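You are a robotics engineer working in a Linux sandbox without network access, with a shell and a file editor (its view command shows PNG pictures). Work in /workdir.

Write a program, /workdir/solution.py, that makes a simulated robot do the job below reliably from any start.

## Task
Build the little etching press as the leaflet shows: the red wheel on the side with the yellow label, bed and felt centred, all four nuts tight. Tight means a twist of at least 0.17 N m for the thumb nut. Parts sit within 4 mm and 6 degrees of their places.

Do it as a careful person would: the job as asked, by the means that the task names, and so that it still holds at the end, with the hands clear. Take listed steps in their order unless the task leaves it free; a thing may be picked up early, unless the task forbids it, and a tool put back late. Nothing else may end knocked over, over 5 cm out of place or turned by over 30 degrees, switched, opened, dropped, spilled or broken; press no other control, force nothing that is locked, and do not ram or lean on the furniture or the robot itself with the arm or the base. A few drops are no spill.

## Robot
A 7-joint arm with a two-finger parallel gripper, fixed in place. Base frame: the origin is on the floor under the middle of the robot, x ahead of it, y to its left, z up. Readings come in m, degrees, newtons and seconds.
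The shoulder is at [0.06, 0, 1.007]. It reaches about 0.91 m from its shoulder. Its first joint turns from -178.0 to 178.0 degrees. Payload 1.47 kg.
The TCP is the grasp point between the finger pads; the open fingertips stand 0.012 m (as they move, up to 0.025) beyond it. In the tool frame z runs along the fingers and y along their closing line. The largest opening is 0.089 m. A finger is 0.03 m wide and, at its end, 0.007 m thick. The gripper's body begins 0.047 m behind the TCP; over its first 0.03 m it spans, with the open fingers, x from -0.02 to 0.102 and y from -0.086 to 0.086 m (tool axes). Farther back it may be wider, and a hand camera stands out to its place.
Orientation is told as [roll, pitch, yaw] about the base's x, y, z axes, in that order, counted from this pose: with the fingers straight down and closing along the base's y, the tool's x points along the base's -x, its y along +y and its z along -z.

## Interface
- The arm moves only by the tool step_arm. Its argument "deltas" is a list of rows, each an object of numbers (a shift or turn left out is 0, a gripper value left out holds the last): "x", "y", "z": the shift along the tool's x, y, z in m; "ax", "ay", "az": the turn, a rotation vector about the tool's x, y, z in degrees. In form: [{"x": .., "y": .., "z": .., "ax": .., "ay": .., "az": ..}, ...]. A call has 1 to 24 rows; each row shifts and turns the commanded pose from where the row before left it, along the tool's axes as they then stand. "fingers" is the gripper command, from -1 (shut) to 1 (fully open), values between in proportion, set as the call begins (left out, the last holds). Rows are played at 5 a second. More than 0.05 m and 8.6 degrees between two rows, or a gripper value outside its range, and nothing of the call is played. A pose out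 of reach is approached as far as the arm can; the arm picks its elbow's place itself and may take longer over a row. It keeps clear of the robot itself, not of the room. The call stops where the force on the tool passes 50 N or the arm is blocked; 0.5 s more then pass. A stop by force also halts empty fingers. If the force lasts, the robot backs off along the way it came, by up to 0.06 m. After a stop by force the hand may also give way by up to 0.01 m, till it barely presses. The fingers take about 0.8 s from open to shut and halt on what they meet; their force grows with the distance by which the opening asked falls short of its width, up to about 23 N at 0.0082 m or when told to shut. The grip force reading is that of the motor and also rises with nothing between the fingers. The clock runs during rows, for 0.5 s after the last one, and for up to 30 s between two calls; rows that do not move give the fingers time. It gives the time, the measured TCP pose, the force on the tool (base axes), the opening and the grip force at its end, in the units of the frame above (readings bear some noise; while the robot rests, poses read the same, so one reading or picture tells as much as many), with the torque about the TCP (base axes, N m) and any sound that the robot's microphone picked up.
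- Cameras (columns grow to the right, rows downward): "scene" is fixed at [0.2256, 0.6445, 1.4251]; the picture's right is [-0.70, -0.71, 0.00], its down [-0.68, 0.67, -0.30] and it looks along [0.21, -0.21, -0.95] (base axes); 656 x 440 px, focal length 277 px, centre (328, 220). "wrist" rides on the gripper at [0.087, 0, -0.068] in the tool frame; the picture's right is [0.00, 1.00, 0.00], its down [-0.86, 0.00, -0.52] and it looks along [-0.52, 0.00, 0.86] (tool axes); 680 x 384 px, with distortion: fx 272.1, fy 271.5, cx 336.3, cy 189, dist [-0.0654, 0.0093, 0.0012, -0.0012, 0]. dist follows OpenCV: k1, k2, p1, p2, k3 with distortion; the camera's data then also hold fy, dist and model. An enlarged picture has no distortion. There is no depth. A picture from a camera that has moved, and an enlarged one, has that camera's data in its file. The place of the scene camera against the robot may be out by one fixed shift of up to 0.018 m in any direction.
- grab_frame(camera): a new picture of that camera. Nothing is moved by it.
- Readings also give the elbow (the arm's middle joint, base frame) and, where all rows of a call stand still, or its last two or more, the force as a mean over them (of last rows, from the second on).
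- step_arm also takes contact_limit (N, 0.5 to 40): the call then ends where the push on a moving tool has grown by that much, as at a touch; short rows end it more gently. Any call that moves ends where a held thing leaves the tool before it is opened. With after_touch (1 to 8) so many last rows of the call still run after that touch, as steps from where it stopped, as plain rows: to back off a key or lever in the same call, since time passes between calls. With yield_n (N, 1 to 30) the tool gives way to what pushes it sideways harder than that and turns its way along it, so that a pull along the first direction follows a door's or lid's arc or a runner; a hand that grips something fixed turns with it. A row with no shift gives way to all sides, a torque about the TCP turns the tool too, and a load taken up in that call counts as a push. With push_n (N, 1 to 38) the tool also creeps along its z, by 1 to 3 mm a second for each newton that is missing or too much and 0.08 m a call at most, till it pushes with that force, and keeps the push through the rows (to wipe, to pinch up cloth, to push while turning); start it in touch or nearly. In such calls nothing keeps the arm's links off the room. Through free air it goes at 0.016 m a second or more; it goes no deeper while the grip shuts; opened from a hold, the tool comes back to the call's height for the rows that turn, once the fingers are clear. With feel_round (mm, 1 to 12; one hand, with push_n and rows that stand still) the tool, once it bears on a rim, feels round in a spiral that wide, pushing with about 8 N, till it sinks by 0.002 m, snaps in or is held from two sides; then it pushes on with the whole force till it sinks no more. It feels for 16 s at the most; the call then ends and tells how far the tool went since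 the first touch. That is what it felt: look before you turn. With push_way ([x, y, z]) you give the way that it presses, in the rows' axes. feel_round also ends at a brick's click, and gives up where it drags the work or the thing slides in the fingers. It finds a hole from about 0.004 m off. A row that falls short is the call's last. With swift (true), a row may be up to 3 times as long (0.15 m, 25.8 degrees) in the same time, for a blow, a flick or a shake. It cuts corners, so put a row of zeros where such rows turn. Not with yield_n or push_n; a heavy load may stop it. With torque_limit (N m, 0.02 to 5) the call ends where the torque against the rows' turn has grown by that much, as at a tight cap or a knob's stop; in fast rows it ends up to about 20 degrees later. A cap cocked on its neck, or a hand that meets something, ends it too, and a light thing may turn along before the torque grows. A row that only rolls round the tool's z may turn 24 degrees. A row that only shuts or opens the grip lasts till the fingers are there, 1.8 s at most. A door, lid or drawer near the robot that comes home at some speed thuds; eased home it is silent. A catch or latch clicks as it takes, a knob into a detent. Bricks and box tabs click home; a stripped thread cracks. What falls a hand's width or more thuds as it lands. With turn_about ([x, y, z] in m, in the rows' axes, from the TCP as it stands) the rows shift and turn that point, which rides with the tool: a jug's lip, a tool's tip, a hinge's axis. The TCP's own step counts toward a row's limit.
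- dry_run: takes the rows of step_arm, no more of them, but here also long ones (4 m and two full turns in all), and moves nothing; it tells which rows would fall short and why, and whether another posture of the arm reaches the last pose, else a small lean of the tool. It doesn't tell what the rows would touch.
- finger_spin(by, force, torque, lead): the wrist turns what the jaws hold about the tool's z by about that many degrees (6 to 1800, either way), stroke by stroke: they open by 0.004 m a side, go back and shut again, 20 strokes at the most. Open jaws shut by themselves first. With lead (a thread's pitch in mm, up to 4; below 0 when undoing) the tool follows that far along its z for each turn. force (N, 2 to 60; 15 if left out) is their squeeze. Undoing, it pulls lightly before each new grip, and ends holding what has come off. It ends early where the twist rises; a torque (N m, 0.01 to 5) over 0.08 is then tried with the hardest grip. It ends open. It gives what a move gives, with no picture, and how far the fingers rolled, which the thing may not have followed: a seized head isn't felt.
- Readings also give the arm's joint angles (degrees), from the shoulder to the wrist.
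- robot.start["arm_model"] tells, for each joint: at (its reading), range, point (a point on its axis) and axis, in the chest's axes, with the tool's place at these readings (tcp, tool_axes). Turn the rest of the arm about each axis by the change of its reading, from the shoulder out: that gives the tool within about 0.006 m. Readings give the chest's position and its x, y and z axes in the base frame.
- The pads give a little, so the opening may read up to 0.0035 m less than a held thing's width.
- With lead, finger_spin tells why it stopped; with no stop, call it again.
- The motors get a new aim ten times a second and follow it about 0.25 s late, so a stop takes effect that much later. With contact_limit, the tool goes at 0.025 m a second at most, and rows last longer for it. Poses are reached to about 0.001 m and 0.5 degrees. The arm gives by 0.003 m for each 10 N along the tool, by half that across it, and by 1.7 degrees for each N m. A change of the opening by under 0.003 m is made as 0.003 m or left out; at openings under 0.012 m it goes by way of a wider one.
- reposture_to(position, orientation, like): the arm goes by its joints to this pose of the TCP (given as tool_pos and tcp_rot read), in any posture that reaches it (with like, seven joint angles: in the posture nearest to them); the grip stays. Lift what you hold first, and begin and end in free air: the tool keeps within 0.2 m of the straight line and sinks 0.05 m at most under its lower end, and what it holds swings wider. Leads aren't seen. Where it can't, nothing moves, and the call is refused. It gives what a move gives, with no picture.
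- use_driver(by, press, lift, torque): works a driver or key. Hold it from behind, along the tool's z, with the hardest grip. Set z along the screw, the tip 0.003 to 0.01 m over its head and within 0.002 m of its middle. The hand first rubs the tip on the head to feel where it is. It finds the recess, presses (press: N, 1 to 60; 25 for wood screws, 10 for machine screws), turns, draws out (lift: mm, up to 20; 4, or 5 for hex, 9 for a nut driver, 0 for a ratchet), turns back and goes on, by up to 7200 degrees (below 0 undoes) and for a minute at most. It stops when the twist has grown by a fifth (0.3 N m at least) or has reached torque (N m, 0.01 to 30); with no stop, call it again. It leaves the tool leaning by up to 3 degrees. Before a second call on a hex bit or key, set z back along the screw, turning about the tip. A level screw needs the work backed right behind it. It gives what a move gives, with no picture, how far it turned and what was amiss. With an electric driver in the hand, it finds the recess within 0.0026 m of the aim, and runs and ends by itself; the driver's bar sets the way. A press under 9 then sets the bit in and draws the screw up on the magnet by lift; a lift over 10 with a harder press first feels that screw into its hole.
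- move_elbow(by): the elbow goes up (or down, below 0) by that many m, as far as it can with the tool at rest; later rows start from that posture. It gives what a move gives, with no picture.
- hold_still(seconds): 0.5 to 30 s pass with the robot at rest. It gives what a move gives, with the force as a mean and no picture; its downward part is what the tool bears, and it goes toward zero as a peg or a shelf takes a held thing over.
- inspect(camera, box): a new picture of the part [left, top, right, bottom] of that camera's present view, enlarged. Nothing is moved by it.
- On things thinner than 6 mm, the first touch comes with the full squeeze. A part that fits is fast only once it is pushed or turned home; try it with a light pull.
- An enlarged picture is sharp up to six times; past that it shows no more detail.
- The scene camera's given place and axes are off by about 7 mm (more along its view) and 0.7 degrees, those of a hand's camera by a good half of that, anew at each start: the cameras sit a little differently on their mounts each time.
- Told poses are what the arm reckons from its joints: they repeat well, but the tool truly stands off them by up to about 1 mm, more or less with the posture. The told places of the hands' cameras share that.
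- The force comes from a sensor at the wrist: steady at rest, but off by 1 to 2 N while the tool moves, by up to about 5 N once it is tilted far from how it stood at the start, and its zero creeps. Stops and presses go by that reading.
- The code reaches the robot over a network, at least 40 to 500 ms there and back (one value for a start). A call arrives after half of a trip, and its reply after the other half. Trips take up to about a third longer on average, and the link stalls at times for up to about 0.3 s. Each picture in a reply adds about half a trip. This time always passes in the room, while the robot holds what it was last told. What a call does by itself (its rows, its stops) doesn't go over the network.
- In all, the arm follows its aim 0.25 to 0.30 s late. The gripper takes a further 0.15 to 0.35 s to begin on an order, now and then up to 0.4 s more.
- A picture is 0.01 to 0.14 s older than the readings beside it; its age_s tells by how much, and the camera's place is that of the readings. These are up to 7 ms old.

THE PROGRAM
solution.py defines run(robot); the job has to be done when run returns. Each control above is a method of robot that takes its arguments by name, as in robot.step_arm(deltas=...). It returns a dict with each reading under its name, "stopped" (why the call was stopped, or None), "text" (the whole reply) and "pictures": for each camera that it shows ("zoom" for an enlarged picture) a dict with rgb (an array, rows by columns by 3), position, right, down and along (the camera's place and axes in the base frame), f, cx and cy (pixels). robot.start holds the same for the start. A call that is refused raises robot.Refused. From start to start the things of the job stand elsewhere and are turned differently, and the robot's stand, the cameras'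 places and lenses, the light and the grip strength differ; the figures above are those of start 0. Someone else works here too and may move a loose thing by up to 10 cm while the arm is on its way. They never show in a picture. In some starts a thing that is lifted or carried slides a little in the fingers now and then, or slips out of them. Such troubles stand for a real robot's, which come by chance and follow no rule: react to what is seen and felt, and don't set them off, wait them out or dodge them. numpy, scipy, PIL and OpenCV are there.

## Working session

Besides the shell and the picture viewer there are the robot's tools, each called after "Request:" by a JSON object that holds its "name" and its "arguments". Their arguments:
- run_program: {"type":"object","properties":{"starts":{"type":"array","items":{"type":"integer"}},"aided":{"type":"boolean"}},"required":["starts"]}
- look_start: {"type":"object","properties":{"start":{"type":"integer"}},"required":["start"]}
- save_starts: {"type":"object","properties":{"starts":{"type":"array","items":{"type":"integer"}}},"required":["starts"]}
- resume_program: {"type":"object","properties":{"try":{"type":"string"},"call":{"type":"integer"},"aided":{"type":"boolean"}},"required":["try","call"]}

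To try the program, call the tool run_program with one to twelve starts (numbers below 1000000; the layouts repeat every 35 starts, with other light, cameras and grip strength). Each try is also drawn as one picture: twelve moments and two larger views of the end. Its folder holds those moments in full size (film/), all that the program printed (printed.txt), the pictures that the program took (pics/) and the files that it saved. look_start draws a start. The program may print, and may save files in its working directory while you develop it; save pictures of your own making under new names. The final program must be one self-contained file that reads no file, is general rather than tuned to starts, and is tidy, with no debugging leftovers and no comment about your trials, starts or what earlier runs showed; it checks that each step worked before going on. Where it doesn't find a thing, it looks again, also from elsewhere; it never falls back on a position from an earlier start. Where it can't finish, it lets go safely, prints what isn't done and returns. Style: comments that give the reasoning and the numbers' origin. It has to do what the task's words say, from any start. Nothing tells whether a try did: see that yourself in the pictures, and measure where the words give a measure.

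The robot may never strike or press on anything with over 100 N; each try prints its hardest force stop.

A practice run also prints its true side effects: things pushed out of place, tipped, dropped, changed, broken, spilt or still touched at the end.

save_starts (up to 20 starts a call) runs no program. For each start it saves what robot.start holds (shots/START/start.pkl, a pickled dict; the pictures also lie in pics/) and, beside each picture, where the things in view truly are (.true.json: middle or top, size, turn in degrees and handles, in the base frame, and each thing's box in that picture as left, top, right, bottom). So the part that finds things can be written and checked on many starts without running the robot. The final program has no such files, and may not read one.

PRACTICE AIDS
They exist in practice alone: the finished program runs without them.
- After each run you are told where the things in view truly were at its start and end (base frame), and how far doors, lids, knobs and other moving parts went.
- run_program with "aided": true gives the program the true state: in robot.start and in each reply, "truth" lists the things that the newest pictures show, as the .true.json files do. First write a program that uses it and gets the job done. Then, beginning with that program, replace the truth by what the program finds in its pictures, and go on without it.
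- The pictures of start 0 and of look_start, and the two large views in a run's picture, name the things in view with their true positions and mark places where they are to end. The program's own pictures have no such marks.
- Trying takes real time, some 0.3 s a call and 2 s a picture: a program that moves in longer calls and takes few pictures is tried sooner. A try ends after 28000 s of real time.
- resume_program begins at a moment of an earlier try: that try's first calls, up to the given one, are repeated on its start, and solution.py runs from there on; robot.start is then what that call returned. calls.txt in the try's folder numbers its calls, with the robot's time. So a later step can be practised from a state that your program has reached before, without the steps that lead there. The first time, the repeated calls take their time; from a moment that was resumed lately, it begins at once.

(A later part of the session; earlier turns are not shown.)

```bash
cd /workdir && cat dev/h_plan.py
```

```text
# ---------------------------------------------------------------------------
# Planning how to take a part and where to put it. Every choice has a cost,
# about 1 for each thing that makes it somewhat less sure.
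# ---------------------------------------------------------------------------
PLAY = 7  # the jaws open by this much more than a part's width
ROOMY = 8  # more clearance than this makes no difference
Move = collections.namedtuple("Move", "cost start grasp width goal lift")


@functools.lru_cache(None)
def jaws_at_work(width):
    """The room that the hand takes up as it opens from that width and shuts again."""
    return Solids([np.vstack(pair) for pair in zip(hand(width).each, hand(width + PLAY).each)])


@functools.lru_cache(None)
def probes(width):
    """The few points of the working hand that are likeliest to touch something."""
    tip, y = fingertip(width), width / 2
    jaws = [box((-13.5, -5, 5, 13.5), (y + 2.2, y + 7.1), [tip]), box((-14.6, 14.6), [y], [tip - 1.5]),
            box((-15.8, 15.8), [y + 7.1 + PLAY / 2], tip - np.array([3, 14, 30])), box((-20, 20), [y + 45], [tip - 47])]
    return np.vstack(mirrored(jaws, Y) + [box((68, 103), (-22, 22), [-50])])


@functools.lru_cache(None)
def grasps(shape):
    """All fair ways to hold the shape: tool poses in its axes, widths and costs.

    A grasp is better the deeper the pads bite, and the less the part's weight, or
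    a push of 2 N at its middle, tries to turn it between them.
    """
    found = []
    for across, width in zip(np.eye(3), shape.widths):
        if not width:
            continue
        points = box(*[[middle] if flat else np.linspace(low + 0.2, high - 0.2, int(min(high - low, 40) * 1.3) | 1)
                       for low, high, middle, flat in zip(shape.low, shape.high, shape.middle, across)])
        # The pads touch where the shape is just that wide.
        touch = [(shape.distance(points + side * (width / 2 - 0.15)) < 0) & (shape.distance(points + side * (width / 2 + 1)) > 0)
                 for side in (across, -across)]
        patch = points[touch[0] & touch[1]]
        centre = (patch.min(0) + patch.max(0)) / 2
        least = min(4, 0.35 * np.sort(np.ptp(patch, axis=0))[1])
        for degrees in np.arange(0, 360, 7.5):
            along = apply(turn(across, degrees), np.roll(across, 1))
            R = np.array([np.cross(across, along), across, along]).T
            x, _, z = ((patch - centre) @ R).T
            steps = int((np.abs(x).max() + 8) / 2.5)
            for offset in 2.5 * np.arange(-steps, steps + 1):
                under = np.abs(x - offset) < 14.6
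                if not under.any():
                    continue
                ends = z[under].min() + np.array([0.9, 1.6, 2.4, 3.4, 4.6, 6, 7.5, 9, 12, 15])
                depth = np.minimum(14.6 - np.abs(x[under] - offset), ends[:, None] - z[under])
                share = (depth > 0) / (depth > 0).sum(1, keepdims=True)
                spots = np.c_[x[under], z[under]]
                lever = np.linalg.norm(share @ spots, axis=1)
                spread = np.sqrt(np.maximum(share @ (spots ** 2).sum(1) - lever ** 2, 0))
                bites = depth.max(1)
                costs = (8 / (np.minimum(bites, 9) + 0.5) + 0.15 * (shape.weight + 2) * lever / (spread + 2)
                         + 0.02 * (np.abs(share @ x[under] - offset) + ends - z[under].min()))
                found += [(pose(R, centre + R @ (offset, 0, end + 1.5 - fingertip(width))), width, cost)
                          for end, cost, bite in zip(ends, costs, bites) if bite > least and cost < 10]
    return tuple(np.array(column) for column in zip(*found))


def can_screw(tools):
    """Which grasps hold a nut from above, along its axis."""
    return (tools[:, 2, 2] < -0.9999) & (np.abs(tools[:, :2, 3]).max(1) < 0.5)


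def lean_cost(up):
    """The cost of a hand whose fingers point that much upward; -1 is straight down."""
    lean = np.degrees(np.arccos(np.clip(-up, -1, 1)))
    return np.where(lean < 66, lean / 100 + (lean / 42) ** 2, np.inf)


def crowding(room):
    return np.where(room > 0.15, 1.5 / (np.maximum(room, 0) + 0.3), np.inf)


def squared(shape, T):
    """The pose of a round shape, turned about its axis till the jaws can close level on it."""
    if shape.axis is None:
        return T
    across = np.eye(3)[np.flatnonzero(shape.widths)[0]]
    up = T[2, :3]
    return T @ turn(shape.axis, np.degrees(np.arctan2(-across @ up, np.cross(shape.axis, across) @ up)))


def alike(shape, T):
    """All poses in which the shape looks as it does at T."""
    return (T @ shape.twins[:, None] @ shape.spins).reshape(-1, 4, 4)


def lying(shape, down):
    """Poses in which the shape stands on z = 0 so that it comes to rest with that direction down.

    To turn a part over, the hand has to lean so far that it helps to set the part
    down on an edge, from which it settles by itself.
    """
    level, found = aligning(down, -Z), []
    for axis, lean in [(X, 0)] + [(axis, 22) for axis in (X, -X, Y, -Y)]:
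        T = turn(axis, lean) @ level @ shift(*-shape.middle)
        corners = apply(T, shape.corners)
        edge = corners[corners[:, 2].argmin()]
        if not lean or (edge @ np.cross(axis, Z) > 2 and shape.radius < 25):
            found += [turn(Z, a) @ shift(z=-edge[2]) @ T for a in range(0, 360, 30)]
    return np.array(found)


class Planner:
    def __init__(self, arm, world):
        self.arm, self.world = arm, world

    def rough_costs(self, tools, widths, part):
        """For many poses of the working hand, a lower bound of the cost; and the part of it that is exact."""
        world, flat = self.world, tools.reshape(-1, 4, 4)
        widths = np.repeat(widths, tools.shape[1])
        posture, room = lean_cost(flat[:, 2, 2]), np.zeros(len(flat))
        for width in np.unique(widths):
            index = np.flatnonzero((widths == width) & np.isfinite(posture))
            points = probes(width) @ flat[index, :3, :3].transpose(0, 2, 1) + flat[index, None, :3, 3]
            least = np.minimum(points[..., 2].min(1, initial=np.inf) - world.bench, ROOMY)
            for shape, T in world.things(part):
                near = (least > 0) & (np.linalg.norm(flat[index, :3, 3] - apply(T, shape.middle), axis=1) < shape.radius + 130)
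                distance = shape.distance(apply(inv(T), points[near].reshape(-1, 3)), ROOMY)
                least[near] = np.minimum(least[near], distance.reshape(-1, points.shape[1]).min(1))
            room[index] = least
        index = np.flatnonzero(np.isfinite(crowding(room)))
        # The hand comes and goes from above, where the arm's reach is shorter.
        above = flat[index]
        above[:, 2, 3] = np.maximum(above[:, 2, 3], world.bench + 165)
        posture[index] += 2 * np.maximum(self.arm.strain(flat[index]), self.arm.strain(above)) ** 2
        return (posture + crowding(room)).reshape(tools.shape[:2]), posture.reshape(tools.shape[:2])

    def release(self, tool, width, part, drop):
        """The least cost, and the height for it, of working the jaws up to drop mm over that pose."""
        best = np.inf, 0
        for lift in range(drop + 1):
            if 0.12 * lift + crowding(ROOMY) < best[0]:
                room = self.world.room(jaws_at_work(width), shift(z=lift) @ tool, ROOMY, part)
                best = min(best, (0.12 * lift + crowding(room), lift))
        return best

    def cheapest(self, poses, bounds, postures, grasp, width, part, drop):
        """The cost, the pose and the lift that are best for this grasp among the part's poses."""
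        best = np.inf, None, 0
        for k in np.argsort(bounds)[:6]:
            if bounds[k] < best[0]:
                cost, lift = self.release(poses[k] @ grasp, width, part, drop)
                if cost + postures[k] < best[0]:
                    best = cost + postures[k], poses[k], lift
        return best

    def plan(self, part, goals, drop, screw=False):
        """The best Move that takes the part to one of the goals, or None.

        Grasps are tried in the order of their lower bounds, till none can do better.
        """
        shape, held = part.shape, part is self.world.load
        if held:
            tools, widths, costs, starts = inv(part.pose)[None], np.array([part.width]), np.zeros(1), goals[:0]
        else:
            tools, widths, costs = grasps(shape)
            starts = squared(shape, part.pose) @ shape.spins
            costs = np.where(can_screw(tools) | (not screw), costs, np.inf)
        bounds = costs + sum(lean_cost((poses[:, 2, :3] @ tools[:, :3, 2].T).min(0)) + crowding(ROOMY)
                             for poses in (starts, goals) if len(poses))
        order, best = np.argsort(bounds), Move(np.inf, *[None] * 5)
        for batch in np.array_split(order, len(order) * (len(starts) + len(goals)) // 8000 + 1):
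            batch = batch[bounds[batch] < best.cost]
            if not len(batch):
                break
            put, put_posture = self.rough_costs(shift(z=drop) @ goals @ tools[batch, None], widths[batch], part)
            fit_to_put = np.isfinite(put.min(1))
            batch, put, put_posture = batch[fit_to_put], put[fit_to_put], put_posture[fit_to_put]
            take, take_posture = self.rough_costs(starts @ tools[batch, None], widths[batch], part)
            totals = costs[batch] + put.min(1) + (0 if held else take.min(1))
            for k in np.argsort(totals)[:60]:
                if totals[k] > best.cost - 0.05 or np.isinf(totals[k]):
                    break
                grasp, width = tools[batch[k]], widths[batch[k]]
                if not held and clearance(hand(width + PLAY), grasp, [(shape, np.eye(4))], ROOMY) < 2.5:
                    continue
                first, start, _ = (0, None, 0) if held else self.cheapest(starts, take[k], take_posture[k], grasp, width, part, 0)
                if costs[batch[k]] + first + put[k].min() < best.cost:
                    second, goal, lift = self.cheapest(goals, put[k], put_posture[k], grasp, width, part, drop)
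                    if costs[batch[k]] + first + second < best.cost:
                        best = Move(costs[batch[k]] + first + second, start, grasp, width, goal, lift)
        return best if np.isfinite(best.cost) else None

    def to_seat(self, part, seat):
        return self.plan(part, alike(part.shape, self.world.frame @ seat.pose), seat.drop, part.shape is NUT)

    def free_spots(self, part):
        """Three places on the fittings board with room all round, the best first."""
        world = self.world
        spots = apply(world.fixtures[FITTINGS_BOARD].pose, box(range(-80, 81, 5), range(-75, 76, 5), [BOARD_Z]))
        points = np.vstack([apply(T, shape.cloud) for shape, T in world.things(part)])
        height = points[:, 2] - spots[0, 2]
        room = KDTree(points[(height > 3) & (height < 150), :2]).query(spots[:, :2])[0] - part.shape.radius
        # The arm is most at ease about half a metre from its shoulder.
        merit = np.minimum(room, 45) - 0.15 * np.abs(np.linalg.norm((spots - self.arm.shoulder)[:, :2], axis=1) - 500)
        merit[room < 5] = -np.inf
        for _ in range(3):
            if np.isfinite(merit.max()):
                spot = spots[merit.argmax()]
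                merit[np.linalg.norm(spots - spot, axis=1) < 40] = -np.inf
                yield spot

    def aside(self, part):
        """A Move that puts the part down where it is easy to take, the right way up if that can be done."""
        shape, world = part.shape, self.world
        board, homes = HOMES.get(shape, (None, ()))
        choices = [alike(shape, T) for home in homes
                   if clearance(shape, T := world.fixtures[board].pose @ shift(*home), world.loose(part), 5) > 4]
        spots = list(self.free_spots(part))
        for rests in (shape.rests[:1], shape.rests[1:-1], shape.rests[1:][-1:]):
            if len(rests):
                choices += [shift(*spot) @ np.vstack([lying(shape, down) for down in rests]) for spot in spots]
        return next((move for goals in choices if (move := self.plan(part, goals, 4))), None)
```

```bash
cd /workdir && cat dev/i_fit.py
```

```text
# ---------------------------------------------------------------------------
# Taking, placing and screwing
# ---------------------------------------------------------------------------
TOUCH, FIRM = 3.5, 8  # N: above the 2 N by which a moving tool's reading errs; well under what the pads hold
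THREAD = 6  # mm from where a nut meets its thread to where it sits
TWIST = 0.24  # N m: the 0.17 asked for, with a margin for the reading's noise


class Fitter:
    """Carries out Moves, by sight as far as it goes and then by touch."""

    def __init__(self, scout, planner):
        self.scout, self.planner = scout, planner
        self.pilot, self.arm, self.world = scout.pilot, scout.arm, scout.world

    def grip(self, part, move):
        """Shut the jaws on the part. It is looked at once more on the way, since it may have been moved."""
        arm, world, shape = self.arm, self.world, part.shape
        arm.fingers(move.width + PLAY)
        self.pilot.travel(move.start @ move.grasp @ shift(z=-55))
        view, others = arm.picture_of(apply(move.start, shape.corners), 1.4), world.things(part)
        # One view leaves the height open, so that is kept as it was measured.
        T = fit(shape, move.start, [view], (2, 1.5, 1, 0.7, 0.5), others, stiffness([1, 1, 0.05, 0.02, 0.02, 1]))
        if len(shown_edges(shape, T, view, others)) > 30 and match(shape, T, [view], others) < 0.4 * part.score:
            raise Mishap(f"the {shape.name} has been moved", part.middle)
        tool = T @ move.grasp
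        arm.play([tool @ shift(z=-50)], stride=10, settle=0)
        if arm.play([tool @ shift(z=-10)], stride=4, settle=0, contact_limit=TOUCH + 1):
            arm.play([tool], stride=1.5, contact_limit=TOUCH)
        short = (inv(arm.tool) @ tool)[2, 3]
        if short > 2.5:
            raise Mishap(f"the fingers met something beside the {shape.name}", part.middle)
        if arm.stopped:  # the fingertips reach farther as they shut
            arm.play([arm.aim @ shift(z=fingertip(move.width + PLAY) - fingertip(move.width) - 0.4)], settle=0)
        arm.fingers(move.width - 9)
        if not -3.5 < arm.opening - move.width < 1.5:
            arm.fingers(max(arm.opening, move.width) + PLAY)
            raise Mishap(f"the jaws did not get the {shape.name}", part.middle)
        world.parts.remove(part)
        world.load, part.width = part, move.width
        part.pose = shift(z=(inv(arm.tool) @ tool)[2, 3]) @ inv(move.grasp)

    def lift(self):
        """Take the load straight up till it is clear of what is round it."""
        arm = self.arm
        if not arm.play([self.pilot.hover(shift(z=12) @ arm.aim, 6)], stride=4, contact_limit=15):
            self.pilot.check_load()
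            raise Mishap(f"the {self.world.load.shape.name} is caught on something", arm.tool[:3, 3])

    def look_at_load(self, goal, sure):
        """See how the load now sits in the jaws; return the goal as the same picture shows it.

        From one side, a shift along the line of sight hardly shows. So unless there is
        reason for doubt, the part is taken to have slid along the fingers, if at all.
        """
        arm, world, part = self.arm, self.world, self.world.load
        shape, frame = part.shape, world.frame
        corners = apply(arm.tool @ part.pose, box(*zip(shape.low - 6, shape.high + 6)))
        seated = np.abs(apply(inv(frame), goal[:3, 3])[:2]).max() < 45
        if seated:
            y = apply(inv(frame), goal[:3, 3])[1]
            corners = np.vstack([corners, apply(frame, box((-38, 38), (y - 10, y + 10), (80, STUD_Z)))])
        view = arm.picture_of(corners, 1.1)
        view.blockers = [(hand(part.width, False), view.tool)]
        others, expected = world.things(), view.tool @ part.pose

        def refined(T, across):
            T = fit(shape, T, [view], (1.5, 1, 0.7, 0.5, 0.4), others, stiffness([across, 0.1, 2, 0.5, 4, 0.2], view.tool))
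            return match(shape, T, [view], others), T

        score, T = refined(expected, 0.15 if sure else 1)
        poses = scattered(shape, expected[None], 1500, 4, np.degrees(4 / shape.radius) + 3, PINCHED, view.tool)
        slid = refined(best_fit(shape, poses, [view], 1.5, others, ways=PINCHED, axes=view.tool)[1], 1)
        if slid[0] > 1.15 * score + 0.03:
            score, T = slid
        part.pose = inv(view.tool) @ T
        if not seated:
            return goal
        others = world.things(world.fixtures[FRAME]) + [(shape, T)]
        seen = fit(FRAME, frame, [view], (1.5, 1, 0.7, 0.5), others, stiffness([0.5, 0.5, 0.02, 0.01, 0.01, 0.2]))
        if len(shown_edges(FRAME, seen, view, others)) > 100 and agreement(FRAME, seen, [view], others) < 0.15:
            raise Mishap("the frame has moved", frame[:3, 3])
        return seen @ inv(frame) @ goal

    def lower(self, tool, beyond):
        """Go straight down to that pose, or up to beyond mm past it. Returns by how many mm it fell short.

        After a touch the hand feels its way in small steps, giving way to what pushes
        it aside, so that a chamfer can lead the part in without force.
        """
        arm = self.arm
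        arm.pause()
        force, moment, feeling = arm.force, arm.moment, 0
        for _ in range(40):
            left, push = arm.tool[2, 3] - tool[2, 3], arm.force - force
            if not feeling:
                if arm.play([shift(z=tool[2, 3] - beyond - arm.aim[2, 3]) @ arm.aim], stride=1.5, contact_limit=TOUCH):
                    break
                feeling = 3
            elif left < 0.7 or push[2] > FIRM:
                break
            else:
                # The arm gives by 0.15 mm for each N across the tool, and by 1.7 degrees for each N m.
                aside = np.clip(0.2 * push[:2], -0.7, 0.7) * (np.hypot(*push[:2]) > 0.8)
                twist = np.radians(np.clip(2.5 * (arm.moment - moment)[2], -0.5, 0.5))
                arm.play([nudged(arm.aim, np.r_[aside, -0.8, 0, 0, twist])], settle=3, contact_limit=2 * FIRM)
                feeling = 3 if (arm.force - force)[2] > 1.5 else feeling - 1
            self.pilot.check_load()
        left, push = arm.tool[2, 3] - tool[2, 3], arm.force - force
        if push[2] > 3:  # ease off, so that nothing springs when the jaws open
            arm.play([shift(*0.15 * push[:2], 0.3 * (push[2] - 1.5)) @ arm.aim])
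        return left

    def place(self, move, seat=None):
        """Bring the load to the move's goal, and lower it there. False if that did not work out."""
        arm, part = self.arm, self.world.load
        above, drop = (THREAD if seat and seat.shape is NUT else 0), (seat.drop if seat else 6)
        for attempt, aside in enumerate((0, 0, 1.2, -1.2)):
            self.pilot.travel(self.pilot.hover(shift(z=above) @ move.goal @ inv(part.pose), 5))
            goal = self.look_at_load(move.goal, attempt == 0)
            tool = shift(z=above) @ goal @ inv(part.pose)
            if above:
                # The wrist has to spin the nut about its own axis, so it must stand upright.
                if angle(tool[:3, 2], -Z) > 5 or np.abs(part.pose[:2, 3]).max() > 3:
                    return False
                tool = about(goal[:3, 3] + above * Z, aligning(tool[:3, 2], -Z)) @ tool
            cost, lift = self.planner.release(tool, part.width, None, drop) if not above else (0, 0)
            if np.isinf(cost + self.arm.strain(tool[None])[0]):
                return False
            tool = shift(*aside * unit(np.cross(tool[:3, 1], Z))[:2], lift) @ tool
            self.pilot.go([shift(z=max(0, arm.aim[2, 3] - tool[2, 3])) @ tool], 4)
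            start = arm.aim
            if self.lower(tool, 0 if lift else 1.5) < (1.2 if above else 2.5):
                return True
            arm.play([shift(z=start[2, 3] - arm.aim[2, 3]) @ arm.aim], stride=4, contact_limit=15)
            self.pilot.check_load()
        return False

    def let_go(self, rest=None):
        """Open the jaws and draw back. The part should then settle into the pose rest."""
        arm, world, part = self.arm, self.world, self.world.load
        part.pose = arm.tool @ part.pose if rest is None else rest
        world.parts.append(part)
        world.load = None
        arm.fingers(part.width + PLAY)
        self.pilot.withdraw()

    def screw(self, seat):
        """Run the nut down its stud and tighten it.

        The first turn lets the thread take. From then on the hand stands over the stud,
        and is put back there between calls, since it creeps sideways and down as it works.
        """
        arm, nut, goal = self.arm, self.world.load, self.world.frame @ seat.pose
        for degrees in (360, 1800, 1800, 1800, 1800):
            arm.spin(by=degrees, force=15, torque=TWIST, lead=1.0)
            nut.tight = "torque asked for" in arm.stopped
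            if arm.stopped:
                break
            upright = about(arm.tool[:3, 3], aligning(arm.tool[:3, 2], -Z)) @ arm.tool
            upright[:3, 3] = *goal[:2, 3], max(upright[2, 3], (goal @ inv(nut.pose))[2, 3] + 1.5)
            arm.play([upright], stride=2, contact_limit=FIRM)
        self.let_go(goal if nut.tight else shift(z=3) @ goal)


# ---------------------------------------------------------------------------
# The job
# ---------------------------------------------------------------------------
class Builder:
    def __init__(self, robot):
        self.arm, self.world = Arm(robot), World()
        self.pilot = Pilot(self.arm, self.world)
        self.scout, self.planner = Scout(self.pilot), Planner(self.arm, self.world)
        self.fitter = Fitter(self.scout, self.planner)
        self.tries = collections.Counter()
        self.doubt = False  # whether the bed or the felt may have been shifted since they were last seen
        self.faults = set()

    def open_seats(self):
        return [seat for seat in SEATS if not any(part.seat is seat for part in self.world.parts)]

    def sits(self, part, seat, share):
        """Whether the part is in its place, using that share of the 4 mm and 6 degrees allowed."""
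        distance, degrees = part.offset(self.world.frame @ seat.pose)
        return distance < 4 * share and degrees < 6 * share and (part.tight or part.shape is not NUT)

    def set_down(self):
        """Put the load down out of the way."""
        part = self.world.load
        move = self.planner.aside(part)
        if not move or not self.fitter.place(move):
            raise Mishap(f"no place was found for the {part.shape.name}", self.arm.tool[:3, 3])
        self.fitter.let_go(levelled(part.shape, move.goal))

    def take(self, part, move):
        self.fitter.grip(part, move)
        self.fitter.lift()

    def clear_away(self, part, depth=0):
        """Move the part to where it is easy to take; or first move what is in its way."""
        other = self.world.over(*part, part)
        if not other and (move := self.planner.aside(part)):
            self.take(part, move)
            if self.fitter.place(move):
                self.fitter.let_go(levelled(part.shape, move.goal))
            else:
                self.set_down()
            return
        near = [other] if other else [p for p in self.world.loose(part) if clearance(*part, [p], 40) < 40]
        if not near or depth > (4 if other else 1):
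            raise Mishap(f"no way was found to take the {part.shape.name}", part.middle)
        other = min(near, key=lambda p: clearance(*part, [p], 40) + 20 * p.tries)
        other.tries += 1
        self.scout.examine(other)
        self.clear_away(other, depth + 1)

    def advance(self, seat):
        """Do the next thing toward filling the seat."""
        world, scout = self.world, self.scout
        goal = world.frame @ seat.pose
        parts = [part for part in world.loose() if part.shape is seat.shape]
        if not parts:
            if self.tries[seat] % 3 == 0:  # what a poor view has refuted gets another chance
                scout.refuted.clear()
            raise Mishap(f"a {seat.shape.name} is missing", world.frame[:3, 3] if self.tries[seat] % 3 == 2 else None)
        part = min(parts, key=lambda p: (p.offset(goal)[0] > 12) * (1000 + 100 * p.tries) + p.offset(goal)[0])
        scout.examine(part)
        # At first the part has to be well inside what is allowed, since the measure may be 1 mm off.
        if self.sits(part, seat, min(0.6 + 0.04 * part.tries, 0.9)):
            part.seat = seat
            self.doubt = seat.shape is ROLLER or seat is SEATS[-1]
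            return
        part.tries += 1
        if part.tries % 5 == 0:
            scout.refute(part)
            raise Mishap(f"what was taken for the {part.shape.name} may be something else")
        goal = world.frame @ seat.pose
        if stray := world.over(seat.shape, goal, part):
            scout.examine(stray)
            return self.clear_away(stray)
        move = None if world.over(*part, part) else self.planner.to_seat(part, seat)
        if not move:
            return self.clear_away(part)
        self.fitter.grip(part, move)
        x, y, z = apply(inv(goal), move.start[:3, 3])
        if not (seat.shape is NUT and np.hypot(x, y) < 2 and z < THREAD + 1):  # else it is on its thread already
            self.fitter.lift()
            if not self.fitter.place(move, seat):
                self.set_down()
                raise Mishap(f"the {part.shape.name} would not go in", goal[:3, 3])
        if seat.shape is NUT:
            self.fitter.screw(seat)
        else:
            self.fitter.let_go(move.goal)

    def recheck(self):
        """Look whether the bed and the felt, which lie loose, are still centred.

        If one is not, it has to be done again, with all that lies on it.
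        """
        seated = sorted((part for part in self.world.parts if part.seat), key=lambda part: SEATS.index(part.seat))
        slabs = [part for part in seated if part.shape in (BED, FELT)]
        if slabs:
            self.scout.follow_slabs(slabs)
        shifted = next((slab for slab in slabs if not self.sits(slab, slab.seat, 0.9)), None)
        if shifted and any(part.tight for part in seated):
            self.faults.add(f"centring the {shifted.shape.name}")
        elif shifted:
            for part in seated[seated.index(shifted):]:
                part.seat = None
        self.doubt = False

    def recover(self, mishap):
        """Free the hand, and look again where things went wrong, or everywhere."""
        world, scout = self.world, self.scout
        with contextlib.suppress(Mishap):
            self.pilot.check_load()
        if world.load:
            self.arm.play([self.pilot.hover(self.arm.aim, 12)], stride=4, contact_limit=15)
        else:
            self.pilot.withdraw()
        if FITTINGS_BOARD not in world.fixtures:
            return scout.survey()
        if mishap.spot is None:
            scout.update(scout.bench_views(vary=1))
        else:
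            scout.update(scout.views_round(mishap.spot))
            self.doubt |= bool(np.linalg.norm((mishap.spot - world.frame[:3, 3])[:2]) < 140)
        if world.load:
            self.set_down()

    def build(self):
        """Fill the seats in their order, giving each up to 20 tries."""
        mishap = None
        while (seats := self.open_seats()) or self.doubt:
            seat = seats[0] if seats else None
            self.tries[seat] += 1
            if self.tries[seat] > 20:
                return
            try:
                if mishap:
                    self.recover(mishap)
                elif FITTINGS_BOARD not in self.world.fixtures:
                    self.scout.survey()
                mishap = None
                if self.doubt:
                    self.recheck()
                if seats := self.open_seats():
                    self.advance(seats[0])
            except Mishap as new:
                print(f"Looking again: {new}.")
                mishap = new

    def finish(self):
        """Leave the hand empty and well clear."""
        arm, world = self.arm, self.world
        with contextlib.suppress(Mishap):
            if world.load:
                self.set_down()
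        with contextlib.suppress(Mishap):
            if world.load:  # then it goes down on whatever lies under the hand
                self.fitter.lower(shift(z=world.bench - arm.aim[2, 3]) @ arm.aim, 0)
                self.fitter.let_go()
        with contextlib.suppress(Mishap):
            self.pilot.withdraw()
            arm.play([self.pilot.lifted(arm.aim, STUD_Z + 50)], stride=10, contact_limit=FIRM)


def run(robot):
    builder = Builder(robot)
    try:
        builder.build()
    finally:
        builder.finish()
    left = [f"fitting a {seat.shape.name}" for seat in builder.open_seats()] + sorted(builder.faults)
    print("Not done: " + ", ".join(left) + "." if left else "The press is built.")
```

```bash
cd /workdir && cat dev/x_debug.py dev/sv.py dev/ed.py build.sh
```

```text
# ======================= DEBUG =======================
import pickle, time as _time, traceback, sys as _sys
LOG = open('log.txt', 'w')
np.set_printoptions(suppress=True, precision=2, linewidth=200)
_D = dict(t=0, truth={}, n=0, b=None, last=[])
def log(*a): print('%6.0f' % _D['t'], *a, file=LOG, flush=True)
_N = {DRIVE: 'drive roller', BED: 'press bed', FELT: 'felt pad', ROLLER: 'top roller', BEARING: 'brass bearing', BLOCK: 'pressure block', YOKE: 'yoke bar', NUT: 'thumb nut', FRAME: 'press frame'}
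def vs_truth(shape, T):
    c = apply(T, shape.middle); L = [t for t in _D['last'] if t['name'] == _N.get(shape)]
    if not L: return ''
    t = min(L, key=lambda t: np.linalg.norm(1000 * np.array(t['centre']) - c))
    return 'err %s true tilt %s yaw %s' % ((c - 1000 * np.array(t['centre'])).round(1), t['tilt'], t['yaw'])
def in_frame(T):
    w = _D['b'].world
    if FRAME not in w.fixtures: return ''
    L = inv(w.frame) @ T
    return 'F%s up%s yaw %.1f' % (L[:3, 3].round(1), L[:3, 2].round(2), heading(L[:3, 0]))
def snap(tag, views, items, sc=1):
    ims = []
    for v in views:
        im = np.ascontiguousarray(v.rgb[..., ::-1])
        for sh, T in items:
            for p in v.project(apply(T, sh.point[shown_edges(sh, T, v, [i for i in items if list(i)[1] is not T])])):
                cv2.circle(im, tuple(int(round(16 * x)) for x in p), 6, (255, 0, 255), -1, cv2.LINE_AA, 4)
        ims.append(im)
    _D['n'] += 1
    cv2.imwrite('o%03d_%s.jpg' % (_D['n'], tag.replace(' ', '')), np.vstack(ims) if ims[0].shape[1] > 1000 else np.hstack(ims), [1, 80])
    return _D['n']
def dump(tag, views, **more):
    w = _D['b'].world
    keep = lambda v: dict(rgb=cv2.imencode('.jpg', v.rgb, [1, 97])[1], told=v.told, f=v.f, centre=v.centre, tool=v.tool, opening=v.opening)
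    with open('d%03d_%s.pkl' % (_D['n'], tag.replace(' ', '')), 'wb') as f:
        pickle.dump(dict(views=[keep(v) for v in views], mount=_D['b'].arm.mount, wood=_D['b'].arm.wood, bench=w.bench, top=w.top, truth=_D['last'],
                         things=[(t.shape.name, t.pose, SEATS.index(t.seat) if t.seat else None) for t in w.things()], **more), f)
def wrapm(cls, name, before=None, after=None):
    old = getattr(cls, name)
    def new(self, *a, **k):
        if before: before(self, *a, **k)
        try: r = old(self, *a, **k)
        except Mishap as m:
            if not getattr(m, 'logged', 0):
                m.logged = 1; log('MISHAP in', name, ':', m)
                if _P: snap('mishap', _P[-2:], _D['b'].world.things()) if _P[-1].size[0] == _P[-2].size[0] else 0; dump('mishap', _P[-4:])
            raise
        if after: after(self, r, *a, **k)
        return r
    setattr(cls, name, new)
_P = []
def _read(self, reply):
    _D['t'] = reply['t']
    _D['text'] = reply['text']
    for line in reply['text'].splitlines():
        if any(k in line.lower() for k in ('sound', 'heard', 'thud', 'crack', 'click')): log('   SOUND', line)
wrapm(Arm, 'read', before=_read)
def _pic(self, r, *a): _P.append(r); del _P[:-12]
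wrapm(Arm, 'picture', after=_pic)
def _play(self, r, poses, *a, **k):
    if not r or _D.get('v'): log('     play', k.get('stride'), self.stopped[:60], 'F', self.force, 'M', self.moment, in_frame(self.tool @ _D['b'].world.load.pose if _D['b'].world.load else self.tool))
wrapm(Arm, 'play', after=_play)
wrapm(Arm, 'spin', after=lambda s, r, **k: log('   spin', k['by'], s.stopped, in_frame(s.tool), s.joints, [l for l in _D['text'].splitlines() if 'roll' in l][:1]))
wrapm(Scout, 'follow_slabs', after=lambda s, r, slabs: ([log('  slab', p.shape.name, in_frame(p.pose), vs_truth(p.shape, p.pose)) for p in slabs], snap('slabs', _P[-4::2], slabs)))
wrapm(Scout, 'close_views')
_finish = Builder.finish
def _retest(self):
    if TEST_NUTS and not self.open_seats():
        for nut in [p for p in self.world.parts if p.shape is NUT]:
            seat = nut.seat; nut.seat = None
            self.scout.examine(nut); self.fitter.grip(nut, self.planner.to_seat(nut, seat))
            self.arm.spin(by=90, force=15, torque=0.17, lead=1.0); log(_D['text'])
            self.fitter.let_go(self.world.frame @ seat.pose); nut.seat = seat
    _finish(self)
Builder.finish = _retest
TEST_NUTS = True
def _things(tag, views):
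    w = _D['b'].world
    for t in w.things():
        if not t.seat and (tag == 'survey' or id(t) not in _D.get('ids', ())): log('   ', tag, t.shape.name, '%.2f' % t.score, t.middle.round(0), 'up', t.pose[:3, 2].round(2))
    _D['ids'] = {id(t): t for t in w.things()}
    log('    missing', [s.name for s in _N if s is not FRAME and w.missing(s) > 0], 'pic', snap(tag, views, w.things())); dump(tag, views)
wrapm(Scout, 'measure_frame', after=lambda s, r, T, wide: (log('frame', r, T[:3, 3], s.world.fixtures.get(FRAME) and (s.world.frame[:3, 3], heading(s.world.frame[:3, 0]), s.world.fixtures[FRAME].score), 'mount', s.arm.mount[:3, 3], rotvec(s.arm.mount), s.arm.wood), r and snap('frame', _P[-9::3], s.world.things())))
wrapm(Scout, 'find_leaflet')
wrapm(Scout, 'find_frame')
wrapm(Scout, 'find_boards', after=lambda s, r, views: _things('survey', views))
wrapm(Scout, 'update', after=lambda s, r, views: _things('update', views))
def _ex(s, r, part):
    V = [v for v in _P[-4:]]; V = V[::2] if (np.abs(apply(inv(s.world.frame), part.middle)[:2]) < (95, 50)).all() else V[2:]
    log('  examine', part.shape.name, '%.2f' % part.score, 'moved', (part.middle - _D['was']).round(1), in_frame(part.pose), vs_truth(part.shape, part.pose), 'frame', (inv(_D['F']) @ s.world.frame)[:3, 3], '%.2f' % heading((inv(_D['F']) @ s.world.frame)[:3, 0]), 'pic', snap('ex_' + part.shape.name, V, [part]))
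    dump('ex_' + part.shape.name, V, index=s.world.things().index(part))
wrapm(Scout, 'examine', before=lambda s, p: _D.update(was=p.middle, F=s.world.frame), after=_ex)
def _plan(s, m, part, goals, drop, *a):
    log('  plan', part.shape.name, len(goals), m and 'c%.1f w%d tip%s lean %s %d lift %d' % (m.cost, m.width, apply(m.grasp, [0, 0, fingertip(m.width)]).round(1), m.start is not None and round(angle((m.start @ m.grasp)[:3, 2], -Z)), angle((m.goal @ m.grasp)[:3, 2], -Z), m.lift))
wrapm(Planner, 'plan', after=_plan)
wrapm(Fitter, 'grip', after=lambda s, r, part, move: log('  grip', '%.1f' % s.arm.opening, 'off', (inv(move.start @ move.grasp) @ s.arm.tool)[:3, 3], 'F', s.arm.force, 'j', s.arm.joints))
wrapm(Fitter, 'lift')
wrapm(Pilot, 'check_load')
def _look(s, r, goal, sure):
    p = s.world.load; v = _P[-1]; T = v.tool @ p.pose
    log('  in hand', p.pose[:3, 3] - _D['H'][:3, 3], rotvec(p.pose @ inv(_D['H'])), '%.2f' % match(p.shape, T, [v], s.world.things()), vs_truth(p.shape, T), 'goal', (inv(goal) @ r)[:3, 3], 'pic', snap('hand_' + p.shape.name, [v], [(p.shape, T), (FRAME, r @ inv(goal) @ s.world.frame)]))
    dump('hand_' + p.shape.name, [v], held=_D['H'], width=p.width, name=p.shape.name, goal=goal)
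wrapm(Fitter, 'look_at_load', before=lambda s, *a: _D.update(H=s.world.load.pose), after=_look)
wrapm(Fitter, 'lower', before=lambda s, *a: _D.update(v=1), after=lambda s, r, *a: (_D.update(v=0), log('  lowered, left %.1f' % r)))
wrapm(Fitter, 'place', after=lambda s, r, *a: r or log('  PLACE FAILED'))
wrapm(Pilot, 'go')
wrapm(Builder, 'advance', before=lambda s, seat: (_D.update(v=0), log('== seat', SEATS.index(seat), seat.shape.name, s.tries[seat], 'cpu %.0f' % _time.process_time())))
class Abort(BaseException): pass
def _guard(s, seat):
    if s.tries[seat] > 7 or _D.get('fail', 0) > 1 or _D['t'] > 4200: raise Abort()
wrapm(Builder, 'advance', before=_guard)
wrapm(Fitter, 'place', after=lambda s, r, *a: r or _D.update(fail=_D.get('fail', 0) + 1))
wrapm(Builder, 'clear_away', before=lambda s, p, *a: log('  clear away', p.shape.name))
wrapm(Builder, 'set_down')
_init = Builder.__init__
def _binit(self, robot):
    _D['b'] = self; _init(self, robot)
Builder.__init__ = _binit
class _Spy:
    def __init__(self, robot): self._r = robot
    def __getattr__(self, name):
        v = getattr(self._r, name)
        if name != 'inspect': return v
        def f(**k):
            r = v(**k); _D['last'] = r.get('truth') or []; return r
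        return f
_run = run
def run(robot):
    try: _run(_Spy(robot))
    except Abort: log('ABORT')
    except BaseException:
        log(traceback.format_exc()); raise
    finally: log('END cpu %.0f' % _time.process_time(), 'MB', __import__('resource').getrusage(0).ru_maxrss // 1024)
import os; os.environ["OPENBLAS_NUM_THREADS"]="1"
import sys,pickle,json,glob,time
for _f in sorted(glob.glob('/workdir/dev/[a-l]_*.py')):
    if not os.path.basename(_f).startswith('m_'): exec(compile('import numpy as np\n' and open(_f).read(),_f,'exec'))
def overlay(view,items,sc=1,others=()):
    im=np.ascontiguousarray(view.rgb[...,::-1]); im=cv2.resize(im,None,fx=sc,fy=sc,interpolation=cv2.INTER_CUBIC if sc>=1 else cv2.INTER_AREA)
    for sh,T in items:
        i=shown_edges(sh,T,view,others)
        for p in view.project(apply(T,sh.point[i])):
            cv2.circle(im,tuple(int(round(16*v)) for v in (p+.5)*sc-.5),10,(255,0,255),-1,cv2.LINE_AA,4)
    return im
def grid(ims,cols,out='/workdir/m.png'):
    ims=list(ims); h=max(i.shape[0] for i in ims); w=max(i.shape[1] for i in ims)
    ims=[np.pad(i,((0,h-i.shape[0]),(0,w-i.shape[1]),(0,0))) for i in ims]
    while len(ims)%cols: ims.append(ims[0]*0)
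    cv2.imwrite(out,np.vstack([np.hstack(ims[k:k+cols]) for k in range(0,len(ims),cols)]))
def mk(e,mount,wood=None):
    v=View.__new__(View); v.rgb=cv2.imdecode(e['rgb'],1); v.told=e['told'].copy(); v.mount=mount; v.tool=e['tool']; v.f=e['f']; v.centre=e['centre']; v.size=np.array(v.rgb.shape[1::-1]); v._drawn={}; v.opening=e['opening']
    v.blockers=[(hand(round(v.opening),False),v.tool)]
    if wood is not None: v.wood=np.float32([wood_tone(v.rgb,wood)[0],*wood[1:]])
    return v
def survey(s):
    f=sorted(glob.glob(f'/workdir/runs/*_start{s}/survey.pkl'))[-1]
    D=pickle.load(open(f,'rb')); m=np.eye(4)
    w=wood_tone(mk(D['over'][0],m).rgb,(4.8,.28,.42))
    return {k:(v if k=='truth' else [mk(e,m,w) for e in v]) for k,v in D.items()},m
NAMES={s.name:s for s in (FRAME,LEAFLET,ROLLER_BOARD,FITTINGS_BOARD,DRIVE,BED,FELT,ROLLER,BEARING,BLOCK,YOKE,NUT)}
def load(f):
    D=pickle.load(open(glob.glob(f)[0],'rb')); V=[mk(e,D['mount'],D['wood']) for e in D['views']]
    class R: start=pickle.load(open('/workdir/shots/0/start.pkl','rb'))
    b=Builder(R); w=b.world; w.bench=D['bench']; w.top=D['top']; L=[]
    for n,T,s in D['things']:
        t=Thing(NAMES[n],T,0.6); L.append(t)
        if NAMES[n] in (FRAME,LEAFLET,ROLLER_BOARD,FITTINGS_BOARD): w.fixtures[t.shape]=t
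        else: t.seat=None if s is None else SEATS[s]; w.parts.append(t)
    D['list']=L
    return D,V,b
def sub(f,a,b):
    f='/workdir/dev/'+f; s=open(f).read(); assert s.count(a)==1,(f,s.count(a),a); open(f,'w').write(s.replace(a,b))
def between(f,a,b,new):
    f='/workdir/dev/'+f; s=open(f).read(); assert s.count(a)==1,(f,s.count(a),a); i=s.index(a); j=s.index(b,i+1) if b else len(s); open(f,'w').write(s[:i]+new+s[j:])
#!/bin/bash
# build.sh [extra files]: concatenates the modules into solution.py
cd /workdir; cat $(ls dev/[a-l]_*.py) "$@" > solution.py; python3 -m py_compile solution.py
```

```bash
cd /workdir && grep -v "     play" runs/014_start1/log.txt | cut -c1-230 | (head -32; echo ...; tail -32)
```

```text
    30 frame True [366.06 500.24 740.42] (array([364.35, 501.14, 740.78]), -46.471283112658135, np.float64(0.5880444508507693)) mount [-3.22 -0.28 -1.44] [-0.08  0.09 -0.09] [4.82 0.27 0.32]
    50     survey frame 0.59 [364. 501. 797.] up [ 0. -0.  1.]
    50     survey leaflet 0.56 [446. 624. 873.] up [-0. -0.  1.]
    50     survey roller board 0.39 [153. 627. 757.] up [-0. -0.  1.]
    50     survey fittings board 0.38 [502. 287. 749.] up [-0. -0.  1.]
    50     survey drive roller 0.49 [192. 543. 778.] up [-0.14  0.18 -0.97]
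    50     survey bed 0.51 [185. 696. 759.] up [-0.  0. -1.]
    50     survey felt 0.63 [ 72. 654. 758.] up [ 0. -0. -1.]
    50     survey top roller 0.47 [134. 618. 761.] up [-0. -0.  1.]
    50     survey yoke bar 0.42 [ -38. 1029.  810.] up [0.35 0.75 0.56]
    50     survey yoke bar 0.41 [ -45. 1067.  764.] up [0.34 0.75 0.57]
    50     survey pressure block 0.59 [676. 335. 749.] up [-0.  0.  1.]
    50     survey pressure block 0.50 [457. 346. 756.] up [0. 0. 1.]
    50     survey thumb nut 0.60 [346. 335. 748.] up [-0. -0.  1.]
    50     survey bearing 0.58 [419. 259. 756.] up [0. 0. 1.]
    50     survey thumb nut 0.55 [481. 256. 756.] up [-0.  0.  1.]
    50     survey bearing 0.52 [518. 320. 756.] up [-0. -0.  1.]
    50     survey thumb nut 0.51 [400. 300. 756.] up [-0.  0.  1.]
    50     survey thumb nut 0.46 [624. 217. 749.] up [ 0. -0.  1.]
    50     missing [] pic 2
    50 == seat 0 bearing 1 cpu 86
    93   examine bearing 0.81 moved [ 0.1  0.5 -0.5] F[236.9 -12.5   7.3] up[-0.  0.  1.] yaw 88.9 err [ 0.5 -0.2 -0. ] true tilt 0 yaw 42.0 frame [0. 0. 0.] -0.00 pic 3
    93   plan bearing 2 None
    93   clear away bearing
    93   plan bearing 60 c1.7 w24 tip[ 0.  -0.   6.8] lean 0 0 lift 0
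   119   grip 24.1 off [ 0.11 -0.69  0.28] F [-0.2  0.   0.4] j [ 36.7  31.3  -1.9 106.8   1.4  42.  -98.4]
   127   in hand [-0.01  0.07  0.37] [0.28 0.15 0.02] 0.83 err [-0.2 -0.8 -0.7] true tilt 0 yaw -30.0 goal [0. 0. 0.] pic 4
   131   lowered, left -0.9
   138 == seat 0 bearing 2 cpu 90
   150   examine bearing 0.78 moved [-0.   0.6 -0.6] F[ 212.7 -126.2    7.2] up[-0.  0.  1.] yaw -58.0 err [ 0.4 -0.  -0.1] true tilt 0 yaw -105.0 frame [0. 0. 0.] -0.00 pic 5
   150   plan bearing 2 c3.9 w17 tip[-0.   0.   8.3] lean 0 0 lift 12
   173   grip 16.8 off [-0.55 -0.14 -0.33] F [-0.3 -0.5  0. ] j [ 45.6  13.9  -9.4 134.5   3.7  31.7 -41.8]
...
pu 135
   693   examine pressure block 0.90 moved [ 0.1  1.1 -0.8] F[ -0.3 -36.6  75.7] up[-0.  0.  1.] yaw -180.0 err [ 0.5 -0.3  0.3] true tilt 0 yaw -46.0 frame [-0.33  0.43 -0.03] -0.14 pic 29
   693 == seat 8 yoke bar 1 cpu 137
   693 MISHAP in close_views : the yoke bar lies out of reach
   698 MISHAP in play : step_arm was refused (row 1 steps farther than a row can; nothing moved)
   710     missing [] pic 32
   710 == seat 8 yoke bar 3 cpu 139
   710 MISHAP in close_views : the yoke bar lies out of reach
   713 MISHAP in play : step_arm was refused (row 1 steps farther than a row can; nothing moved)
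   721 MISHAP in go : the arm fell short of a pose
   734     missing [] pic 36
   734 == seat 8 yoke bar 6 cpu 141
   734 MISHAP in close_views : the yoke bar lies out of reach
   737 MISHAP in play : step_arm was refused (row 1 steps farther than a row can; nothing moved)
   745 MISHAP in go : the arm fell short of a pose
   758     missing [] pic 40
   760 ABORT
   760 END cpu 143 MB 427
```

```bash
cd /workdir && grep -v "     play" runs/014_start9/log.txt | cut -c1-230 | head -90
```

```text
    38 frame True [323.17 525.19 749.77] (array([329.76, 524.86, 740.99]), -41.26338590691374, np.float64(0.6453727609619999)) mount [ 4.38 -0.51  3.89] [0.51 0.24 0.22] [4.63 0.29 0.48]
    63     survey frame 0.65 [330. 525. 797.] up [0. 0. 1.]
    63     survey leaflet 0.60 [368. 716. 873.] up [-0. -0.  1.]
    63     survey roller board 0.34 [127. 663. 757.] up [-0. -0.  1.]
    63     survey fittings board 0.53 [465. 324. 750.] up [-0. -0.  1.]
    63     survey drive roller 0.54 [172. 584. 777.] up [-0.72  0.68  0.1 ]
    63     survey bed 0.58 [152. 736. 758.] up [0.02 0.03 1.  ]
    63     survey felt 0.53 [381. 636. 750.] up [-0.  0.  1.]
    63     survey yoke bar 0.67 [477. 409. 761.] up [-0.  0. -1.]
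    63     survey yoke bar 0.65 [552. 334. 762.] up [-0.  0. -1.]
    63     survey pressure block 0.72 [630. 383. 749.] up [ 0. -0.  1.]
    63     survey pressure block 0.64 [494. 294. 757.] up [-0. -0.  1.]
    63     survey bearing 0.68 [449. 342. 756.] up [-0.  0.  1.]
    63     survey bearing 0.67 [305. 364. 748.] up [0. 0. 1.]
    63     survey thumb nut 0.60 [498. 218. 757.] up [-0. -0.  1.]
    63     survey thumb nut 0.58 [402. 297. 756.] up [ 0. -0.  1.]
    63     survey thumb nut 0.57 [367. 369. 756.] up [ 0. -0.  1.]
    63     survey thumb nut 0.52 [440. 259. 756.] up [0. 0. 1.]
    63     missing ['top roller'] pic 2
    63 == seat 0 bearing 1 cpu 102
   108   examine bearing 0.69 moved [ 0.4  0.6 -0.6] F[  87.1 -136.5   -1.5] up[ 0. -0.  1.] yaw -154.2 err [ 0.2 -1.1 -0.4] true tilt 0 yaw -17.0 frame [0. 0. 0.] -0.00 pic 3
   108   plan bearing 2 c3.9 w17 tip[-0.   0.   8.3] lean 0 0 lift 12
   133   grip 17.3 off [-0.18 -0.71  0.1 ] F [ 0.2 -0.3  0.2] j [ 47.1  14.9   8.8 135.1  -4.5  30.3  75.9]
   142   in hand [-0.02  0.07 -0.99] [0.26 0.24 0.06] 0.74 err [-0.2 -1.   0.2] true tilt 0 yaw 139.0 goal [-0.7  -0.05 -0.  ] pic 4
   156   lowered, left 0.5
   165 == seat 0 bearing 2 cpu 108
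   179   examine bearing 0.64 moved [-0.2 -0.2 -0.3] F[ 0.3 36.7 21.3] up[ 0. -0.  1.] yaw -0.7 err [ 1.  -0.5  0.1] true tilt 0 yaw 138.0 frame [-0.27  0.03 -0.11] -0.02 pic 5
   179 == seat 1 bearing 1 cpu 110
   193   examine bearing 0.74 moved [ 0.2  0.6 -0.6] F[209.8 -58.1   6.8] up[ 0. -0.  1.] yaw 176.4 err [ 0.8 -1.  -0.3] true tilt 0 yaw -45.0 frame [0. 0. 0.] -0.00 pic 6
   193   plan bearing 2 c3.9 w17 tip[-0.   0.   8.3] lean 0 0 lift 12
   217   grip 16.8 off [ 0.1  -0.83 -0.18] F [ 0.3 -0.1  0.3] j [ 39.4  25.    2.  117.   -1.2  38.1  87.4]
   232   in hand [-0.03  0.07 -1.04] [0.15 0.41 0.06] 0.73 err [-0.8 -0.5  0.2] true tilt 0 yaw 139.0 goal [-0.3  -0.06 -0.  ] pic 7
   245   lowered, left 0.7
   253 == seat 1 bearing 2 cpu 115
   267   examine bearing 0.72 moved [ 0.2 -0.5 -0.5] F[  0.2 -37.3  21.2] up[ 0. -0.  1.] yaw -179.9 err [ 0.3 -1.2 -0.1] true tilt 0 yaw 139.0 frame [ 0.22  0.08 -0.17] -0.03 pic 8
   267 == seat 2 drive roller 1 cpu 117
   281   examine drive roller 0.61 moved [0.2 0.4 0.6] F[-157.7  -48.3   37.5] up[-0.9   0.03  0.43] yaw -3.9 err [ 0.8 -1.3  0.1] true tilt 1 yaw -43.0 frame [0. 0. 0.] -0.00 pic 9
   281   plan drive roller 24 c2.6 w26 tip[ 0.   0.5 -4.7] lean 8 7 lift 0
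   298 MISHAP in grip : the fingers met something beside the drive roller
   318     update top roller 0.61 [463. 545. 775.] up [-0.99  0.13  0.09]
   318     missing [] pic 11
   318 == seat 2 drive roller 2 cpu 129
   341   examine drive roller 0.67 moved [-0.3 -0.2  0.4] F[-157.6  -48.2   38.2] up[ 0.55 -0.06  0.83] yaw -0.4 err [ 0.5 -0.6 -0.5] true tilt 3 yaw -43.0 frame [0. 0. 0.] -0.00 pic 12
   341   plan drive roller 24 c2.3 w26 tip[ 0.  -0.1 -6.5] lean 3 0 lift 0
   353 MISHAP in grip : the fingers met something beside the drive roller
   374     missing [] pic 14
   374 == seat 2 drive roller 3 cpu 133
   389   examine drive roller 0.67 moved [-0.2 -0.1  0.3] F[-157.5  -48.5   38.9] up[ 0.59 -0.08  0.8 ] yaw 0.9 err [ 0.3 -0.7 -0.2] true tilt 4 yaw -43.0 frame [0. 0. 0.] -0.00 pic 15
   389   plan drive roller 24 c2.2 w26 tip[ 0.  -0.1 -6.5] lean 4 0 lift 0
   400 MISHAP in grip : the fingers met something beside the drive roller
   419     missing [] pic 17
   419 == seat 2 drive roller 4 cpu 137
   433   examine drive roller 0.63 moved [-0.3 -0.1  0. ] F[-157.9  -48.7   38.8] up[-0.25  0.08 -0.97] yaw 178.9 err [ 0.1 -0.8 -0.2] true tilt 4 yaw -43.0 frame [0. 0. 0.] -0.00 pic 18
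   433   plan drive roller 24 c2.2 w26 tip[ 0.  -0.1 -6.5] lean 4 0 lift 0
   444 MISHAP in grip : the fingers met something beside the drive roller
   463     missing [] pic 20
   463 == seat 2 drive roller 5 cpu 141
   476   examine drive roller 0.64 moved [ 0.2 -0.   0.1] F[-157.4  -48.6   39. ] up[-0.91  0.06 -0.42] yaw -173.0 err [ 0.3 -0.8 -0. ] true tilt 4 yaw -43.0 frame [0. 0. 0.] -0.00 pic 21
   476 MISHAP in advance : what was taken for the drive roller may be something else
   496     missing ['drive roller'] pic 23
   496 == seat 2 drive roller 6 cpu 170
   496 MISHAP in advance : a drive roller is missing
   543 MISHAP in go : the arm fell short of a pose
   562 MISHAP in go : the arm fell short of a pose
   582     update drive roller 0.42 [171. 584. 778.] up [-0.26  0.15  0.95]
   582     missing [] pic 27
   592 ABORT
   592 END cpu 179 MB 428
```

View /workdir/runs/014_start1/o002_survey.jpg

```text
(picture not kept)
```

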